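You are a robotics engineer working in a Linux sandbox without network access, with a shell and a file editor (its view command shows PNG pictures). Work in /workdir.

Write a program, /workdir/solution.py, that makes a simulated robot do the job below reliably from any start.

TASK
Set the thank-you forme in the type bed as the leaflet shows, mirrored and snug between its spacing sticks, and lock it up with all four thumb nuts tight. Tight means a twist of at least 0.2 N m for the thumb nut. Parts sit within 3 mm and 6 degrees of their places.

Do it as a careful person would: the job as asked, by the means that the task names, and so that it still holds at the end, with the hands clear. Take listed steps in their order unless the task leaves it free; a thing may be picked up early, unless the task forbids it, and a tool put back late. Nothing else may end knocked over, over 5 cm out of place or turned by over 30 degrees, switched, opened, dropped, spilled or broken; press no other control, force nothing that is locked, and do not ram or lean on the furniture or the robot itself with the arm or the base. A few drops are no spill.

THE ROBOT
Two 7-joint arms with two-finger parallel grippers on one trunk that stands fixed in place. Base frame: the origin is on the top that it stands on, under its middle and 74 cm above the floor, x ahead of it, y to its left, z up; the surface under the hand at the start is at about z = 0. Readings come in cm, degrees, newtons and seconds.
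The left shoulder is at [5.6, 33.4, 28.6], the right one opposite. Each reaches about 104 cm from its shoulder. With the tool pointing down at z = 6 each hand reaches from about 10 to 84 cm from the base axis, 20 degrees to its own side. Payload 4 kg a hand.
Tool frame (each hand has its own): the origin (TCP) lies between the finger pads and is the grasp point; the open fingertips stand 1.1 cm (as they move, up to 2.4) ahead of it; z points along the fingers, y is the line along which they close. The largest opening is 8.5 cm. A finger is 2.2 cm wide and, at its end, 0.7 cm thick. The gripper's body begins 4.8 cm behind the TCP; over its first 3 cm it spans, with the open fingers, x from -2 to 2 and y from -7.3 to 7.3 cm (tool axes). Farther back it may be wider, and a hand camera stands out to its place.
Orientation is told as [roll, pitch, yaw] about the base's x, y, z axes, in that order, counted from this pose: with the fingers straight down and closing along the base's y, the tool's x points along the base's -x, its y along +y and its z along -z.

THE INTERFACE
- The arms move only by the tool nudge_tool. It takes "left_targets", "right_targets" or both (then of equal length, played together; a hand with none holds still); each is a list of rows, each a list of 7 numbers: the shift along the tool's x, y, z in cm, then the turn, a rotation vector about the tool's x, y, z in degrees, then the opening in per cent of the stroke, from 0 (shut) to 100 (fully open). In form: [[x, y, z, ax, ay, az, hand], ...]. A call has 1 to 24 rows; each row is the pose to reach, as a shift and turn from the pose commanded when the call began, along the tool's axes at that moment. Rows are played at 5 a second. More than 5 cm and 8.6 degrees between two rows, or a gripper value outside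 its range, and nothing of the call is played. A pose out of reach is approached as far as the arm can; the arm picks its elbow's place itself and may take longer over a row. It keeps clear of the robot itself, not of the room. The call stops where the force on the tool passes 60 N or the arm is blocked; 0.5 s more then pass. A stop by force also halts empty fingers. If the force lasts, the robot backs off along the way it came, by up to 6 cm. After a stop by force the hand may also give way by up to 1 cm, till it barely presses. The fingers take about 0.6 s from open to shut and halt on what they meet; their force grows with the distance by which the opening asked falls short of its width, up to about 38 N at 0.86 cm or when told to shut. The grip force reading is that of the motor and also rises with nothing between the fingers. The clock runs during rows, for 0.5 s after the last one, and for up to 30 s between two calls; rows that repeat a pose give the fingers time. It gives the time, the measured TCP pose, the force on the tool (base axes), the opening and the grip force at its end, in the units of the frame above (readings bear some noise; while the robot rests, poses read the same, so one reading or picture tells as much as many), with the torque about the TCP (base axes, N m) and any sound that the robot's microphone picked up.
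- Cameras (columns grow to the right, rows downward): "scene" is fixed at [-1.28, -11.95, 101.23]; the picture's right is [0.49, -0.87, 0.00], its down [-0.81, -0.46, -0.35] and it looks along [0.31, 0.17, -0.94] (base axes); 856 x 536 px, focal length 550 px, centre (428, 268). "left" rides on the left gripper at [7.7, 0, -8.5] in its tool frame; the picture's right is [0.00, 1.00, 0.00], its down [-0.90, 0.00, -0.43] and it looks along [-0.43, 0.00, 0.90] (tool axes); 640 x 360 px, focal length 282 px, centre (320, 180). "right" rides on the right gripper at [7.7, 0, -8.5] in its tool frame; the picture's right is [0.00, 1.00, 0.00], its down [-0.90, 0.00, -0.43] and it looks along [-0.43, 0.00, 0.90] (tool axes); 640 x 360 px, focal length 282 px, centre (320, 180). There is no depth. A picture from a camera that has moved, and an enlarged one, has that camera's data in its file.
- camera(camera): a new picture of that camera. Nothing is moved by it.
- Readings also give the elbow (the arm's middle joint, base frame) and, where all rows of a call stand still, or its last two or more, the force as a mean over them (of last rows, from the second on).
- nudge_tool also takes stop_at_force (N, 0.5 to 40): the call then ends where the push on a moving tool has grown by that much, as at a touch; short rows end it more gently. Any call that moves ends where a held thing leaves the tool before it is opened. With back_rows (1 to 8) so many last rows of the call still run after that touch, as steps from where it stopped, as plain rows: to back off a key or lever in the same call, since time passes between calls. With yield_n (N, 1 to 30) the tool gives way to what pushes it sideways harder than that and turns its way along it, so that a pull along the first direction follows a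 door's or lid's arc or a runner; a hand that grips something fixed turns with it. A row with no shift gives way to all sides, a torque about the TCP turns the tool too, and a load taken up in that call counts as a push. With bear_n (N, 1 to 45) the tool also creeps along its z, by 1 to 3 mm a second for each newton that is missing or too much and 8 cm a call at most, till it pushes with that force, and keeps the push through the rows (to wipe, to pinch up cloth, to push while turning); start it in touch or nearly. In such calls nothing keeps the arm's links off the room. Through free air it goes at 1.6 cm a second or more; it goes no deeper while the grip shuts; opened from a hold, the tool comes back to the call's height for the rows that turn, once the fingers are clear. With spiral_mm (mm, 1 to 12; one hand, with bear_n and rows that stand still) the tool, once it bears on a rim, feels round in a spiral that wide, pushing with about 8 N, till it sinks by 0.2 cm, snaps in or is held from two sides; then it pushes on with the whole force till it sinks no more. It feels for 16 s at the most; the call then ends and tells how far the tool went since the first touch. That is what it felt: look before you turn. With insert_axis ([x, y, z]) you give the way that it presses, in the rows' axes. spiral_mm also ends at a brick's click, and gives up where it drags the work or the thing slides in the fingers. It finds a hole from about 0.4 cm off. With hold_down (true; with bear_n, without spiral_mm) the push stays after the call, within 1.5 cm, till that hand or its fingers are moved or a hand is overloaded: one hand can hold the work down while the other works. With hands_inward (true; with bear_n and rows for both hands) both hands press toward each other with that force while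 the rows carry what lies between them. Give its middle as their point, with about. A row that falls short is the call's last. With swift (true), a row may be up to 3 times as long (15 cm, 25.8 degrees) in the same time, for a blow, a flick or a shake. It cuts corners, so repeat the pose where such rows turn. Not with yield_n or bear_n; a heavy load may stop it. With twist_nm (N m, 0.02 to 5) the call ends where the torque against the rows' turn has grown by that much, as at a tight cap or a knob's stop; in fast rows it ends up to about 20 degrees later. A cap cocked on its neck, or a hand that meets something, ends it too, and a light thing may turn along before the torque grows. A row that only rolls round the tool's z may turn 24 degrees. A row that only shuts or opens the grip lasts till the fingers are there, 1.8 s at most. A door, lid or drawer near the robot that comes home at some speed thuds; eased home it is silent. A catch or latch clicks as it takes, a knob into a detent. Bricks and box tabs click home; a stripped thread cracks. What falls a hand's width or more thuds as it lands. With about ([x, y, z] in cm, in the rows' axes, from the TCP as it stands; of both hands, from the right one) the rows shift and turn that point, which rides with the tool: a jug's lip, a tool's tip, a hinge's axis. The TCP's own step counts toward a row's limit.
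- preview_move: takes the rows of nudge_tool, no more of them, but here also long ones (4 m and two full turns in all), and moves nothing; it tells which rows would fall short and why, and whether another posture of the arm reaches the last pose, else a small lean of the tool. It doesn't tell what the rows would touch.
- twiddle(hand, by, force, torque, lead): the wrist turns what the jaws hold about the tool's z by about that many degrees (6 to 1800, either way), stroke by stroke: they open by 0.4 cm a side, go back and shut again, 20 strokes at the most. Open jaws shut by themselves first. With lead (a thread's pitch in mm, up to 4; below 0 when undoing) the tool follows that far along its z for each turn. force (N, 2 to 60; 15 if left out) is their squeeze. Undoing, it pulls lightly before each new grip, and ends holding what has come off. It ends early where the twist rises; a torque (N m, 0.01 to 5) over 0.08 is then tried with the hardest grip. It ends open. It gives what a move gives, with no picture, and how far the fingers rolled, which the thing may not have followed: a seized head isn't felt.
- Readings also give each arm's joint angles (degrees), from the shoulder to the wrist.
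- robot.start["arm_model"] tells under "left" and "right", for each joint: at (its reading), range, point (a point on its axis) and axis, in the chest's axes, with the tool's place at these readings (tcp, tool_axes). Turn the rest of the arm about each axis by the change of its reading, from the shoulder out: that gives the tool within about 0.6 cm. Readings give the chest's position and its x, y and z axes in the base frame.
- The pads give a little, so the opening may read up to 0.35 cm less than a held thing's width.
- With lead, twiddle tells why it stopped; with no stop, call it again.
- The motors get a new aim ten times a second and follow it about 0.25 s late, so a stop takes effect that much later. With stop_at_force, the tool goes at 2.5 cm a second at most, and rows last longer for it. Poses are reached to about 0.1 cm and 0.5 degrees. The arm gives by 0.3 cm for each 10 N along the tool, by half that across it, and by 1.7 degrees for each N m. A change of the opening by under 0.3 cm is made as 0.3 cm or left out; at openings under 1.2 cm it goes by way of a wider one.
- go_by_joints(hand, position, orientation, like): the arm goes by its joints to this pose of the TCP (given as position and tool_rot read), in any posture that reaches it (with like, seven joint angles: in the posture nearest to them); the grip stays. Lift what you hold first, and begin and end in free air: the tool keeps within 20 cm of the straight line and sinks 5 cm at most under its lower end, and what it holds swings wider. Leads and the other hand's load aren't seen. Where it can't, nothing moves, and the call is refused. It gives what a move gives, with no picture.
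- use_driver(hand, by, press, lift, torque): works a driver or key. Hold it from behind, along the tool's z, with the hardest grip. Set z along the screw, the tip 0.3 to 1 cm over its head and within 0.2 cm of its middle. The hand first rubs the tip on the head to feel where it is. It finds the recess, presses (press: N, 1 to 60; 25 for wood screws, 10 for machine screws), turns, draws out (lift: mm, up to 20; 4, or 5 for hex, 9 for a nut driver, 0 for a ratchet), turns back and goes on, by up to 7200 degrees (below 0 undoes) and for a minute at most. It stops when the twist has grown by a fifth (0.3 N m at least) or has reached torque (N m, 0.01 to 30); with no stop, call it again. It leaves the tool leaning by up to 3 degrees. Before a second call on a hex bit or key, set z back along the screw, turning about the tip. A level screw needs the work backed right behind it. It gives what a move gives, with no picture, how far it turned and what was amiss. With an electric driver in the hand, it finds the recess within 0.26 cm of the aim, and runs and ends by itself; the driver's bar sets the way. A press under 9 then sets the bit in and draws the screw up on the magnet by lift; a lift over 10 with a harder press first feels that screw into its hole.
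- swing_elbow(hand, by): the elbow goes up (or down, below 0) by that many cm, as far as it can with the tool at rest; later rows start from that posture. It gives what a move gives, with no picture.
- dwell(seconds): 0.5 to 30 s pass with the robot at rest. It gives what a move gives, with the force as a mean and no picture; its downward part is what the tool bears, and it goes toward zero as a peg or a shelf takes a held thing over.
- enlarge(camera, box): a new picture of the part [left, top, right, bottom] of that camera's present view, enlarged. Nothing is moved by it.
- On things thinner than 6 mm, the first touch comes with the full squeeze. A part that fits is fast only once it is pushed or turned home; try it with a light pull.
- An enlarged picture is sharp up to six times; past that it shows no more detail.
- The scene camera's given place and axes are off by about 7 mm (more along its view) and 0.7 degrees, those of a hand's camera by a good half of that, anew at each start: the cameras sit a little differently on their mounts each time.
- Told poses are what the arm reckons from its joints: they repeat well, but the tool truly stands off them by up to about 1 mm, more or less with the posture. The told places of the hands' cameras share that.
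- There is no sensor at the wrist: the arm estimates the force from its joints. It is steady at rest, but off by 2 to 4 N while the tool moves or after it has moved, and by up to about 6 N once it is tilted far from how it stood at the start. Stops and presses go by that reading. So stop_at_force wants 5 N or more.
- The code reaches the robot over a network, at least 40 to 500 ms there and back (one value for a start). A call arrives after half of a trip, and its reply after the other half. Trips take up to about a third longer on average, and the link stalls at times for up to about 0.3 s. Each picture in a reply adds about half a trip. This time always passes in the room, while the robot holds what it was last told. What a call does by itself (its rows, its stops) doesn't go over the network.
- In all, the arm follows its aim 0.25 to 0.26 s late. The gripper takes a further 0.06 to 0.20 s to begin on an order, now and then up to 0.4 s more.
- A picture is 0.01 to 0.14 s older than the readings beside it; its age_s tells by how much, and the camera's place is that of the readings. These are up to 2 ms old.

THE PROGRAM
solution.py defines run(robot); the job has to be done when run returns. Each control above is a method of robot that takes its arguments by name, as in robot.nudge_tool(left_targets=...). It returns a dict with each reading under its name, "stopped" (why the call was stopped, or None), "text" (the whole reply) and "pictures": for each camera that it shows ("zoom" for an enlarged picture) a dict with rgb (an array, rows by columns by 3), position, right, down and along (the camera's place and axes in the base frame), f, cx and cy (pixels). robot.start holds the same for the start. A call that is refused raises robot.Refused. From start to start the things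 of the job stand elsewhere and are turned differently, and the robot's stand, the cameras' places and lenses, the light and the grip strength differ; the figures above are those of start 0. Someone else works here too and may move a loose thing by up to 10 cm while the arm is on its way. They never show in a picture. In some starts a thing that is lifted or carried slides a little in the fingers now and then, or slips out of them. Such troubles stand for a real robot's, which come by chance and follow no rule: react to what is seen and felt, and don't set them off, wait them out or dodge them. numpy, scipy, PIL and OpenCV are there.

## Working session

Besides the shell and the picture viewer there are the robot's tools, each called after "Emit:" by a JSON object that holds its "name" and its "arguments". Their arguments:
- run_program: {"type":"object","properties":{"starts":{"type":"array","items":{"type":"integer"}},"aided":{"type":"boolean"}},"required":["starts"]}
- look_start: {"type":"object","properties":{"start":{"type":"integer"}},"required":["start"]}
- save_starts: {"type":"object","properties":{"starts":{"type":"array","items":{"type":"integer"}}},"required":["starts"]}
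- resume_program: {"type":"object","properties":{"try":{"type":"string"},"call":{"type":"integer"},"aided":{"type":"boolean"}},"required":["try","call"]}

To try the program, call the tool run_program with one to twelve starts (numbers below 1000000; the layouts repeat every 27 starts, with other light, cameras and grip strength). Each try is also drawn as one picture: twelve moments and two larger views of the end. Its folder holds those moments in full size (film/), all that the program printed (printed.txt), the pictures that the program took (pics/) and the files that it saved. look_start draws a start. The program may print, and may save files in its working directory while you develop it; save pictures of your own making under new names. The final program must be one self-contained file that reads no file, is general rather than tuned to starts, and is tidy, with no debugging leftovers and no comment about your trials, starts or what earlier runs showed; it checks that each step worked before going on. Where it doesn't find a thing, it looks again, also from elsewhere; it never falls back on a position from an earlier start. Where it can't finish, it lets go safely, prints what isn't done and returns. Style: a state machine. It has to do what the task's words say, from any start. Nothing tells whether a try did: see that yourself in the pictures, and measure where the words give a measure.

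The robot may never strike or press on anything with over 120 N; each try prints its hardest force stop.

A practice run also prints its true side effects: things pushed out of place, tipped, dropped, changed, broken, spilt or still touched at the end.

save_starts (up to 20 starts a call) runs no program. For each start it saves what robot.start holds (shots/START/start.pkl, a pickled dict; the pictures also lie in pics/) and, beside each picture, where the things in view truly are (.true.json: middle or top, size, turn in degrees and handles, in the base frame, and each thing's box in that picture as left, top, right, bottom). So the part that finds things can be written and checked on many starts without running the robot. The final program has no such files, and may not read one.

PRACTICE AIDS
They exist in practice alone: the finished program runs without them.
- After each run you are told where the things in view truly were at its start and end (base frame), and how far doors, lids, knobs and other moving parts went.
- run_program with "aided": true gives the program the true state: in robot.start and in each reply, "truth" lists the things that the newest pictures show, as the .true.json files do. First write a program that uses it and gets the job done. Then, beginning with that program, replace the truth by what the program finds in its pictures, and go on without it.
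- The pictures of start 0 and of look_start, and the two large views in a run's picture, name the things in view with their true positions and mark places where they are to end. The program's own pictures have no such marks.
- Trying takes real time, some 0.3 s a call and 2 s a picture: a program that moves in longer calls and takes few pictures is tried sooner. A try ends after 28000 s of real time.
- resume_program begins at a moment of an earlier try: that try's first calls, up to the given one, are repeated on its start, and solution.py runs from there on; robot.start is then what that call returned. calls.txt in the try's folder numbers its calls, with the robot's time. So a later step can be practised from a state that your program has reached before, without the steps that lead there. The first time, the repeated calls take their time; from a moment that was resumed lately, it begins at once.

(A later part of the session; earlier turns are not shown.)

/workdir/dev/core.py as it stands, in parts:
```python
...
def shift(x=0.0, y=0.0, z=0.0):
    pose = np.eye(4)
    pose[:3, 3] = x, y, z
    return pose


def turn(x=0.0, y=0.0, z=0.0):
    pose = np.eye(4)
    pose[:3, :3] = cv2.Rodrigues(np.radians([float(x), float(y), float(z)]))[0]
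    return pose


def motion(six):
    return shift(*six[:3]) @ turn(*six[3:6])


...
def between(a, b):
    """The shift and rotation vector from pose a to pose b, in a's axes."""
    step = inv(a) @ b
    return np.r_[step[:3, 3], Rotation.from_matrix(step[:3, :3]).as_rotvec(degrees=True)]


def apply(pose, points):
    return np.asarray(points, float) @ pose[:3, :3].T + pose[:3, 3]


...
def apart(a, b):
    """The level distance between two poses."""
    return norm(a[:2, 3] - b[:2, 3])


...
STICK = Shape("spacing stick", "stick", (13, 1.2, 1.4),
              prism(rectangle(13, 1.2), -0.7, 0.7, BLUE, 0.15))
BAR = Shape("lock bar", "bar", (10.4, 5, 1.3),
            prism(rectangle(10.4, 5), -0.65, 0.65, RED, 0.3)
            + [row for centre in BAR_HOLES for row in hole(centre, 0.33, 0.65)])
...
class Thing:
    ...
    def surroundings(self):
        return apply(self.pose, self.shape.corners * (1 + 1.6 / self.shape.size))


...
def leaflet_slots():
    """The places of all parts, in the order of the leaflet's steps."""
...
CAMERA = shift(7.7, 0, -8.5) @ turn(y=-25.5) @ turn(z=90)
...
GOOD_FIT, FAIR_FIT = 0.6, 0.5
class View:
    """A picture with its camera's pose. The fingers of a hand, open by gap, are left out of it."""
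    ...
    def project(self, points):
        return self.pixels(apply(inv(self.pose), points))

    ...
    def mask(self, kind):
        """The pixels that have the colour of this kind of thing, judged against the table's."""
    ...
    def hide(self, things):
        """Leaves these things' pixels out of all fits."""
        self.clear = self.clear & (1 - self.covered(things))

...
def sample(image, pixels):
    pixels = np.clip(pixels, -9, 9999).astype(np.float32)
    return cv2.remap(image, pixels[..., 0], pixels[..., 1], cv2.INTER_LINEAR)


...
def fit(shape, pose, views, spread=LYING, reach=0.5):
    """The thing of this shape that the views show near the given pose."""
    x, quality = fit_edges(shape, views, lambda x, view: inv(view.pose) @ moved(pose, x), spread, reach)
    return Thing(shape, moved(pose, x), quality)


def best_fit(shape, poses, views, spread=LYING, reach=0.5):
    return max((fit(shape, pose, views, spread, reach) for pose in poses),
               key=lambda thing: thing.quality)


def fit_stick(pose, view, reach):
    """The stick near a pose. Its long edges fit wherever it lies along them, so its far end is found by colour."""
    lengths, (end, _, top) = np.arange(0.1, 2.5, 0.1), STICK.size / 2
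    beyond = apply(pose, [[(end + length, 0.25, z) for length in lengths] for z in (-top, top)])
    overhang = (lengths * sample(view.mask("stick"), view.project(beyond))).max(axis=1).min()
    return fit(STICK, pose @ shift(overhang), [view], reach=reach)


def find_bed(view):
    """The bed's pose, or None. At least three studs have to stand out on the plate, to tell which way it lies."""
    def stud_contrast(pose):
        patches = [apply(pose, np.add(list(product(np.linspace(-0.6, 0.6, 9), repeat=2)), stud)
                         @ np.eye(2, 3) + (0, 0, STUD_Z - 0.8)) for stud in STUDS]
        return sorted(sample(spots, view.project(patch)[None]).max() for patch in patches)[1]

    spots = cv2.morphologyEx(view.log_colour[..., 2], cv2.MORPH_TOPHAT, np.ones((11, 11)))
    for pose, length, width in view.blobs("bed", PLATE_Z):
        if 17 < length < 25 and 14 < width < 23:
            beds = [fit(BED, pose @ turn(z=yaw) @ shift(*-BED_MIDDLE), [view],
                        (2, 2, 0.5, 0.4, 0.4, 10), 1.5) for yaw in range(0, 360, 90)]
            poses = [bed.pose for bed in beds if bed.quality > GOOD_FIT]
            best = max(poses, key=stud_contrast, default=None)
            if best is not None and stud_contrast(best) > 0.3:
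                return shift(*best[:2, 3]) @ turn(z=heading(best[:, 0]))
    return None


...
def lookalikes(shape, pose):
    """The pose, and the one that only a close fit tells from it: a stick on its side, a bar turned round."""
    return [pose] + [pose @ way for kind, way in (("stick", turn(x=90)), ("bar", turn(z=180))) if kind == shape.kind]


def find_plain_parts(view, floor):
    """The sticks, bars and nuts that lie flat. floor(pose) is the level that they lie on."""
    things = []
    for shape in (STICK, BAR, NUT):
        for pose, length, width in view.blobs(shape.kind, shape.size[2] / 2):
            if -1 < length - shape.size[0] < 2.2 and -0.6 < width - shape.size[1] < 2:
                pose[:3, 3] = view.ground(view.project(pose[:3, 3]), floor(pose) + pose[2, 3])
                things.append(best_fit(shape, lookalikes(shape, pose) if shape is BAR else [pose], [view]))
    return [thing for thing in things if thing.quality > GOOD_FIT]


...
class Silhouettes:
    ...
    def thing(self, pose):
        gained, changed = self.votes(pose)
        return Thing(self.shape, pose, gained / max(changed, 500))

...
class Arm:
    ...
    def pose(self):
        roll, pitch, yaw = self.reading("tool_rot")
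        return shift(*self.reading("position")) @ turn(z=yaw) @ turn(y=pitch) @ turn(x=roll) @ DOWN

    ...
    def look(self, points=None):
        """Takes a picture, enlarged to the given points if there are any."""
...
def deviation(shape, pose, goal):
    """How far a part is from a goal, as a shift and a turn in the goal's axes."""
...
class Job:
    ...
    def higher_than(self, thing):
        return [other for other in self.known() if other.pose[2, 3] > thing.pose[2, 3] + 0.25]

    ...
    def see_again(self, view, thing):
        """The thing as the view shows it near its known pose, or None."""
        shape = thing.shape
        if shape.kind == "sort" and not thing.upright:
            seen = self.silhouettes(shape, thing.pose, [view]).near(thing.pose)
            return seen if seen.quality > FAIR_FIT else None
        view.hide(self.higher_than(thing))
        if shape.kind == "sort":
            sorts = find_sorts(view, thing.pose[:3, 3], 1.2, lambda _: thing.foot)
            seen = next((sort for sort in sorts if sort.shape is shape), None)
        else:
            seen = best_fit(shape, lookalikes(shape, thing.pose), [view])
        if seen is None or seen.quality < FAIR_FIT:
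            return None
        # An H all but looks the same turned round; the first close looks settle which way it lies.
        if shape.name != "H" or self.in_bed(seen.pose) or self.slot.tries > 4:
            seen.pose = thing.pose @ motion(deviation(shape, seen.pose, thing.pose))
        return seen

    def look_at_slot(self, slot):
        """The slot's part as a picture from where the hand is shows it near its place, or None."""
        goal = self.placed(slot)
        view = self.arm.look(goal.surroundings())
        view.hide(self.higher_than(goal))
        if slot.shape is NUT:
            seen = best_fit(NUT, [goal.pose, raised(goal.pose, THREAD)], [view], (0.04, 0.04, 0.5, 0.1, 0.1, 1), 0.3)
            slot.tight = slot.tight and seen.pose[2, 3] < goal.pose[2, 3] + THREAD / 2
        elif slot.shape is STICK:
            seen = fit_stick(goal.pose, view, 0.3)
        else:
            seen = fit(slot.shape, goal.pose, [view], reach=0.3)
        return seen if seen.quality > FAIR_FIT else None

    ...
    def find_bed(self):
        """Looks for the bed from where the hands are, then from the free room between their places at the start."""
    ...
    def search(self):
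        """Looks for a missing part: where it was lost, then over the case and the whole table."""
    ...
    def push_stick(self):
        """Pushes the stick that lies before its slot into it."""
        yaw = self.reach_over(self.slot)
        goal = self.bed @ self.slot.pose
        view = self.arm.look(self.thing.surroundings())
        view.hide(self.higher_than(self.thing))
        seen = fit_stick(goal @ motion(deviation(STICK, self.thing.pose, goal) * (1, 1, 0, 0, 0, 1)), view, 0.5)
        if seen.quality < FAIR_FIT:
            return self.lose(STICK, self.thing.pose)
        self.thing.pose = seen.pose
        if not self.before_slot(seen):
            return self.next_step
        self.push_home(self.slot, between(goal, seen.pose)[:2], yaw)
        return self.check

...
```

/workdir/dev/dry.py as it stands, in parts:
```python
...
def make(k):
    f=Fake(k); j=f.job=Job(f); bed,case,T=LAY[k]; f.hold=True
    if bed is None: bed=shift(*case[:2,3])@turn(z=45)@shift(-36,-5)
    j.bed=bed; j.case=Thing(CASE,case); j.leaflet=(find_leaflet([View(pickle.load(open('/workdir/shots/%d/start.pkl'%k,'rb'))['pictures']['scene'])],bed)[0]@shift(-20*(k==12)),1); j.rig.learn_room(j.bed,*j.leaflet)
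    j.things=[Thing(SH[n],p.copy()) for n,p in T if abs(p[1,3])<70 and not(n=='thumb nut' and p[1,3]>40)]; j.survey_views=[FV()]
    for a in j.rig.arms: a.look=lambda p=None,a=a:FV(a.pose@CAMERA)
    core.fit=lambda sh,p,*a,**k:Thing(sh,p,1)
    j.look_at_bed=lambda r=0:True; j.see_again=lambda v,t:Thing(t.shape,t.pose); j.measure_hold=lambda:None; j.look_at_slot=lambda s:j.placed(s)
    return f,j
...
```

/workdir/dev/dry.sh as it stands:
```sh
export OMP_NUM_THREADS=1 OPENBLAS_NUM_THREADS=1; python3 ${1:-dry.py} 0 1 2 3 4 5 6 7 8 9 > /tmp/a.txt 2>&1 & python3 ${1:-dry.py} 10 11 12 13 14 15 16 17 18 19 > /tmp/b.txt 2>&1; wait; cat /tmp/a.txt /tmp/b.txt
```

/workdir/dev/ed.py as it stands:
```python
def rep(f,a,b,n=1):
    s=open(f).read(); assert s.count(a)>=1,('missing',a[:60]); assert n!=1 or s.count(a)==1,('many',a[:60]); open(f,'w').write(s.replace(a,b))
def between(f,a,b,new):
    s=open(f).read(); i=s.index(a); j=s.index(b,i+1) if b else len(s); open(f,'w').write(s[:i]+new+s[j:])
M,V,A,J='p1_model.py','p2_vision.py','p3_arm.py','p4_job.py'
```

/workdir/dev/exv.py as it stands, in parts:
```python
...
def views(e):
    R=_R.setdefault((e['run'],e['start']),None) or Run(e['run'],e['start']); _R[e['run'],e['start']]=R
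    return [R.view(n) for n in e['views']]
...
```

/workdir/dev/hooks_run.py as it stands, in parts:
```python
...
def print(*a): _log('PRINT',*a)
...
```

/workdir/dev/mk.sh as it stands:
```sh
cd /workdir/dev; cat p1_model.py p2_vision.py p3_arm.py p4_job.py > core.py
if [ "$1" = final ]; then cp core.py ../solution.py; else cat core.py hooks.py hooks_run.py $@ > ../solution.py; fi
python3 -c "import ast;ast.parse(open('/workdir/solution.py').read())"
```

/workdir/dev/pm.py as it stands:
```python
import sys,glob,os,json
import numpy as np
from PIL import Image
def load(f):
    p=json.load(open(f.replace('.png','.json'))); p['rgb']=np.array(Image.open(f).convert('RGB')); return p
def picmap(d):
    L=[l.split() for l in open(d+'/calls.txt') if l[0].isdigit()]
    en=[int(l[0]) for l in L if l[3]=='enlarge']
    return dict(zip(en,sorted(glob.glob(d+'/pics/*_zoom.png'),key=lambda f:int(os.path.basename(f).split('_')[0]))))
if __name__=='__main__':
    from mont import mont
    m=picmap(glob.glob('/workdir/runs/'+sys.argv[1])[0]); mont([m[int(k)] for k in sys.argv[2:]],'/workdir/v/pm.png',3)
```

```bash
cd /workdir/dev; python3 - <<'E'
from ed import *
between(V,"def fit_stick(","def find_bed(view):","")
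rep(V,"def find_plain_parts(view, floor):",'''def guesses(thing, view):
    """The thing's pose and, for a stick or bar, those to which its colour reaches beyond its ends.

    Its long edges alone would fit wherever it lies along them."""
    shape, poses = thing.shape, [thing.pose]
    lengths, (end, _, top) = np.arange(0.1, 4, 0.1), shape.size / 2
    for way in (1, -1) if shape in (STICK, BAR) else ():
        beyond = apply(thing.pose, [[(way * (end + length), 0.25, z) for length in lengths] for z in (-top, top)])
        overhang = (lengths * sample(view.mask(shape.kind), view.project(beyond))).max(axis=1).min()
        poses += [thing.pose @ shift(way * overhang)] if overhang else []
    return poses


def find_plain_parts(view, floor):''')
rep(J,'''        elif slot.shape is STICK:
            seen = fit_stick(goal.pose, view, 0.3)
        else:
            seen = fit(slot.shape, goal.pose, [view], reach=0.3)
''','''        else:
            seen = best_fit(slot.shape, guesses(goal, view), [view], reach=0.3)
''')
rep(J,"        seen = fit_stick(goal @ motion(deviation(STICK, self.thing.pose, goal) * (1, 1, 0, 0, 0, 1)), view, 0.5)\n","        seen = best_fit(STICK, guesses(self.thing, view), [view])\n")
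rep(J,'''        view = self.arm.look(self.thing.surroundings())
        view.hide(self.higher_than(self.thing))
''','''        self.thing.pose = goal @ motion(deviation(STICK, self.thing.pose, goal) * (1, 1, 0, 0, 0, 1))
        view = self.arm.look(self.thing.surroundings())
        view.hide(self.higher_than(self.thing))
''')
rep(J,"            seen = best_fit(shape, lookalikes(shape, thing.pose), [view])","            seen = best_fit(shape, chain(*(lookalikes(shape, pose) for pose in guesses(thing, view))), [view])")
rep('dry.py',"    core.fit=lambda sh,p,*a,**k:Thing(sh,p,1)\n","    core.fit=lambda sh,p,*a,**k:Thing(sh,p,1); core.guesses=lambda t,v:[t.pose]\n")
E
sh mk.sh x15.py; cat > k55.py <<'E'
from core import *
import core,glob,pickle,re,sys,os,collections
from pm import load,picmap
S=leaflet_slots(); C=collections.Counter(); rng=np.random.default_rng(0)
for d in sum((sorted(glob.glob('/workdir/runs/%s*'%p)) for p in sys.argv[1:]),[]):
    if not os.path.exists(d+'/views.pkl') or not os.path.exists(d+'/calls.txt'): continue
    VV={v['n']:v for v in pickle.load(open(d+'/views.pkl','rb'))}; m=picmap(d); k=None
    for l in open(d+'/log.txt'):
        if l.startswith('STATE'):
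            st=l.split()[1]; k=next((i for i,s in enumerate(S) if s.shape in(STICK,BAR) and l.startswith('STATE check '+s.label)),None)
            if l.startswith('STATE inspect side'): k=12
        q=re.match(r'\s+#(\d+) look',l)
        if q: n=int(q[1])
        if k is not None and re.search('fit (look_at_slot|sees_placed) '+S[k].shape.name,l) and n in VV and n in m:
            v=VV[n]; view=View(load(m[n]),v['gap'],v['err'],v['col']); g=v['bed']@S[k].pose; sh=S[k].shape
            if norm(view.pose[:3,3]-(v['tool']@CAMERA)[:3,3])>2: continue
            view.hide([Thing(s.shape,v['bed']@s.pose) for s in S[:k] if s.shape.glyph])
            G=guesses(Thing(sh,g),view); a=fit(sh,g,[view],reach=.3); b=best_fit(sh,G,[view],reach=.3)
            T=[apply(inv(g),u['centre']) for u in v['truth'] or [] if sh.kind in u['name']]; t=min(T,key=norm)[0] if T else np.nan
            xa,xb=between(g,a.pose)[0],between(g,b.pose)[0]
            C['slot',sh.kind,'n']+=1; C['slot',sh.kind,'extra']+=len(G)>1; C['slot',sh.kind,'old bad']+=int(abs(xa-t)>.22); C['slot',sh.kind,'new bad']+=int(abs(xb-t)>.22)
            if abs(xb-t)>.22: print(d[14:],st,k,n,np.round([t,xa,xb,a.quality,b.quality],2))
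        q=re.match(r' seen (spacing stick|lock bar) \((\S+) (\S+) (\S+) y(\S+) t0\.\d\) q(\S+)',l)
        if q and st=='approach' and n in VV and n in m and float(q[6])>.75:
            v=VV[n]; view=View(load(m[n]),v['gap'],v['err'],v['col']); sh=STICK if 'stick' in q[1] else BAR
            if norm(view.pose[:3,3]-(v['tool']@CAMERA)[:3,3])>2: continue
            g=shift(*map(float,q.groups()[1:4]))@turn(z=float(q[5]))
            for how,dd in(('0',(0,0)),('x',(rng.uniform(.6,4)*rng.choice([-1,1]),rng.uniform(-.3,.3))),('y',(rng.uniform(-.3,.3),rng.uniform(.6,3)*rng.choice([-1,1])))):
                p=g@shift(*dd)
                for name,r in(('old',best_fit(sh,lookalikes(sh,p),[view])),('new',best_fit(sh,chain(*(lookalikes(sh,x) for x in guesses(Thing(sh,p),view))),[view]))):
                    res='lost' if r.quality<FAIR_FIT else 'ok' if apart(r.pose,g)<.2 else 'again' if apart(r.pose,p)>.5 or norm(between(p,r.pose)[3:])>5 else 'WRONG'
                    C['see',sh.kind,how+' '+name+' '+res]+=1
for kk in sorted({k[:2] for k in C}): print(kk,{k[2]:C[k] for k in sorted(C) if k[:2]==kk})
E
export OMP_NUM_THREADS=1; python3 k55.py 053 054 > /tmp/a.txt & python3 k55.py 024 032 039; wait; cat /tmp/a.txt
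```

```text
024_start57 check 0 98 [0.54 0.73 0.78 0.91 0.95]
024_start71 check 0 158 [-0.12  0.11  0.11  0.87  0.87]
024_start71 check 6 339 [-0.14  0.11  0.11  0.92  0.92]
024_start71 check 12 495 [-0.12  0.12  0.12  0.91  0.91]
032_start54 check 6 275 [-0.15  0.11  0.11  0.9   0.9 ]
032_start54 check 12 432 [-0.11  0.12  0.12  0.91  0.91]
032_start71 check 12 483 [-0.13  0.1   0.1   0.91  0.91]
('see', 'bar') {'0 new ok': 59, '0 old ok': 59, 'x new WRONG': 1, 'x new lost': 2, 'x new ok': 56, 'x old WRONG': 4, 'x old again': 10, 'x old lost': 37, 'x old ok': 8, 'y new lost': 55, 'y new ok': 4, 'y old lost': 55, 'y old ok': 4}
('see', 'stick') {'0 new ok': 69, '0 old ok': 69, 'x new WRONG': 3, 'x new again': 3, 'x new ok': 63, 'x old WRONG': 41, 'x old again': 25, 'x old ok': 3, 'y new again': 2, 'y new lost': 55, 'y new ok': 12, 'y old again': 2, 'y old lost': 55, 'y old ok': 12}
('slot', 'bar') {'extra': 0, 'n': 43, 'new bad': 0, 'old bad': 0}
('slot', 'stick') {'extra': 2, 'n': 89, 'new bad': 7, 'old bad': 7}
053_start1 check 13 620 [ 0.08 -0.16  0.36  0.44  0.49]
053_start13 check 13 585 [ 0.09  0.05 -0.35  0.43  0.53]
053_start13 check 13 672 [-0.03 -0.22 -0.94  0.37  0.37]
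053_start13 check 13 675 [ 0.08  0.11 -0.35  0.53  0.57]
053_start20 check 13 726 [-0.05  0.17 -0.3   0.46  0.47]
053_start24 check 13 657 [ 0.07  0.06 -0.34  0.47  0.57]
053_start24 inspect 12 718 [1.07 0.58 0.58 0.53 0.53]
053_start9 check 13 659 [-0.06 -0.32 -0.41  0.34  0.35]
('see', 'bar') {'0 new ok': 49, '0 old ok': 49, 'x new ok': 49, 'x old WRONG': 3, 'x old again': 6, 'x old lost': 37, 'x old ok': 3, 'y new lost': 47, 'y new ok': 2, 'y old lost': 47, 'y old ok': 2}
('see', 'stick') {'0 new ok': 51, '0 old ok': 51, 'x new WRONG': 2, 'x new again': 1, 'x new ok': 48, 'x old WRONG': 25, 'x old again': 23, 'x old ok': 3, 'y new again': 1, 'y new lost': 41, 'y new ok': 9, 'y old again': 1, 'y old lost': 41, 'y old ok': 9}
('slot', 'bar') {'extra': 18, 'n': 44, 'new bad': 7, 'old bad': 3}
('slot', 'stick') {'extra': 53, 'n': 102, 'new bad': 1, 'old bad': 40}
```

```bash
cd /workdir/dev; awk 'length>118' p?_*.py; sh mk.sh final; diff final_v3.py ../solution.py; grep -nE "truth|_log|open\(" ../solution.py; python3 -m pyflakes ../solution.py 2>&1 | head; sh dry.sh | grep -cE "NOPLAN|TROUBLE|Traceback"; cat /tmp/a.txt /tmp/b.txt | wc -l; cp ../solution.py final_v4.py
```

```text
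561a562,574
> def guesses(thing, view):
>     """The thing's pose and, for a stick or bar, those to which its colour reaches beyond its ends.
> 
>     Its long edges alone would fit wherever it lies along them."""
>     shape, poses = thing.shape, [thing.pose]
>     lengths, (end, _, top) = np.arange(0.1, 4, 0.1), shape.size / 2
>     for way in (1, -1) if shape in (STICK, BAR) else ():
>         beyond = apply(thing.pose, [[(way * (end + length), 0.25, z) for length in lengths] for z in (-top, top)])
>         overhang = (lengths * sample(view.mask(shape.kind), view.project(beyond))).max(axis=1).min()
>         poses += [thing.pose @ shift(way * overhang)] if overhang else []
>     return poses
> 
> 
1144a1158
> RUN_UPS = np.array([0.55, 0.4, 0.25])     # how far short of a stick the fingers may come down to push it
1263c1277,1279
<         """Whether a sort or stick stands on the plate, ready to be slid into its slot."""
---
>         """Whether a thing, if seen at all, is a sort or stick that stands ready to be slid into its slot."""
>         if thing is None or thing.shape in (BAR, NUT):
>             return False
1265,1266c1281,1282
<         return (thing.shape.kind in ("sort", "stick") and thing.upright
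<                 and -0.4 < x < 2.5 and -0.4 < y < 4.6 and abs(z) < 0.3 and norm(turned) < 12)
---
>         return (-0.4 < x < 2.5 and -0.4 < y < 4.6 and abs(z) < 0.3 and norm(turned) < 12
>                 and (thing.shape is not STICK or len(self.pushes(self.slot, (x, y))) == 2))
1390c1406
<             seen = best_fit(shape, lookalikes(shape, thing.pose), [view])
---
>             seen = best_fit(shape, chain(*(lookalikes(shape, pose) for pose in guesses(thing, view))), [view])
1407c1423
<             seen = fit(slot.shape, goal.pose, [view], reach=0.3)
---
>             seen = best_fit(slot.shape, guesses(goal, view), [view], reach=0.3)
1512c1528
<         """The move that draws the thing along under the fingertips, to where it can be gripped."""
---
>         """The move that draws a thing that cannot be gripped along under the fingertips, to where it can."""
1516a1533,1534
>         if suits(thing.pose):
>             return None
1555a1574,1585
>     def pushes(self, slot, offset, yaw=0):
>         """The starts and stops of the pushes that take a stick up to the line above it and along to the side fence.
> 
>         A push has the longest run-up that the fingers have room for, and is left out if they have none."""
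>         end, side = STICK.size[:2] / 2 + 1.12
>         found = []
>         for home, way in np.array([[(0, side), (0, 1)], [(end, 0.7), (1, 0)]]):
>             lengths = [*(max(way @ offset, 0) + RUN_UPS), -SNUG]
>             *starts, stop = (self.pusher(slot, *(home + length * way), 0, yaw) for length in lengths)
>             found += [(start, stop) for start in starts if hand_room(start, 0, 0, self.boxes(start)) > 0][:1]
>         return found
> 
1557c1587
<         """Pushes a stick up to the line above it and along to the side fence, where the fingers have room."""
---
>         """Pushes a stick that lies off its slot by an offset into it, with the shut fingers."""
1559,1560d1588
<         end, side = STICK.size[:2] / 2 + 1.12
<         x, y = np.maximum(offset, 0) + 0.55
1562,1569c1590,1595
<         for start, stop in (((0, side + y), (0, side - SNUG)), ((end + x, 0.7), (end - SNUG, 0.7))):
<             start, stop = (self.pusher(slot, *place, 0, yaw) for place in (start, stop))
<             if hand_room(start, 0, 0, self.boxes(start)) > 0:
<                 if arm.line(raised(start, 3.5)) or arm.feel(start):
<                     raise Trouble("the fingers met something on their way down")
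<                 if arm.feel(stop, stop, stop, start, step=0.3):
<                     arm.line(start)
<                 arm.line(raised(start, 3.5))
---
>         for start, stop in self.pushes(slot, offset, yaw):
>             if arm.line(raised(start, 3.5)) or arm.feel(start):
>                 raise Trouble("the fingers met something on their way down")
>             if arm.feel(stop, stop, stop, start, step=0.3):
>                 arm.line(start)
>             arm.line(raised(start, 3.5))
1718d1743
<         self.thing = None
1727a1753
>         self.thing = next(iter(candidates), None)
1836,1837c1862,1867
<         seen = self.see_again(self.arm.look(self.thing.surroundings()), self.thing)
<         if seen is None or not self.before_slot(seen):
---
>         goal = self.bed @ self.slot.pose
>         self.thing.pose = goal @ motion(deviation(STICK, self.thing.pose, goal) * (1, 1, 0, 0, 0, 1))
>         view = self.arm.look(self.thing.surroundings())
>         view.hide(self.higher_than(self.thing))
>         seen = best_fit(STICK, guesses(self.thing, view), [view])
>         if seen.quality < FAIR_FIT:
1839c1869,1872
<         self.push_home(self.slot, deviation(STICK, seen.pose, self.bed @ self.slot.pose)[:2], yaw)
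---
>         self.thing.pose = seen.pose
>         if not self.before_slot(seen):
>             return self.next_step
>         self.push_home(self.slot, between(goal, seen.pose)[:2], yaw)
1896c1929
<         """Sees whether the part sits in its slot."""
---
>         """Sees whether the part sits in its slot. A sort or stick that stands short of it gets another push."""
1898c1931,1932
<         if self.look_at_bed() and self.sits_in(slot, self.look_at_slot(slot)):
---
>         first = self.look_at_slot(slot) if self.look_at_bed() else None
>         if self.sits_in(slot, first):
1901c1935,1936
<         if self.sits_in(slot, self.look_at_slot(slot)):
---
>         second = self.look_at_slot(slot)
>         if self.sits_in(slot, second):
1902a1938,1941
>         seen = max(filter(self.before_slot, (first, second)), key=lambda thing: thing.quality, default=None)
>         if seen and seen.quality > GOOD_FIT:
>             self.thing.pose = seen.pose
>             return self.next_step
python3.13: No module named pyflakes
0
20
```

```bash
cd /workdir; cmp solution.py dev/final_v4.py && echo clean_v4; ls runs | cut -c1-3 | uniq | tail -3; ls -d runs/055* 2>/dev/null
```

```text
clean_v4
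052
053
054
```

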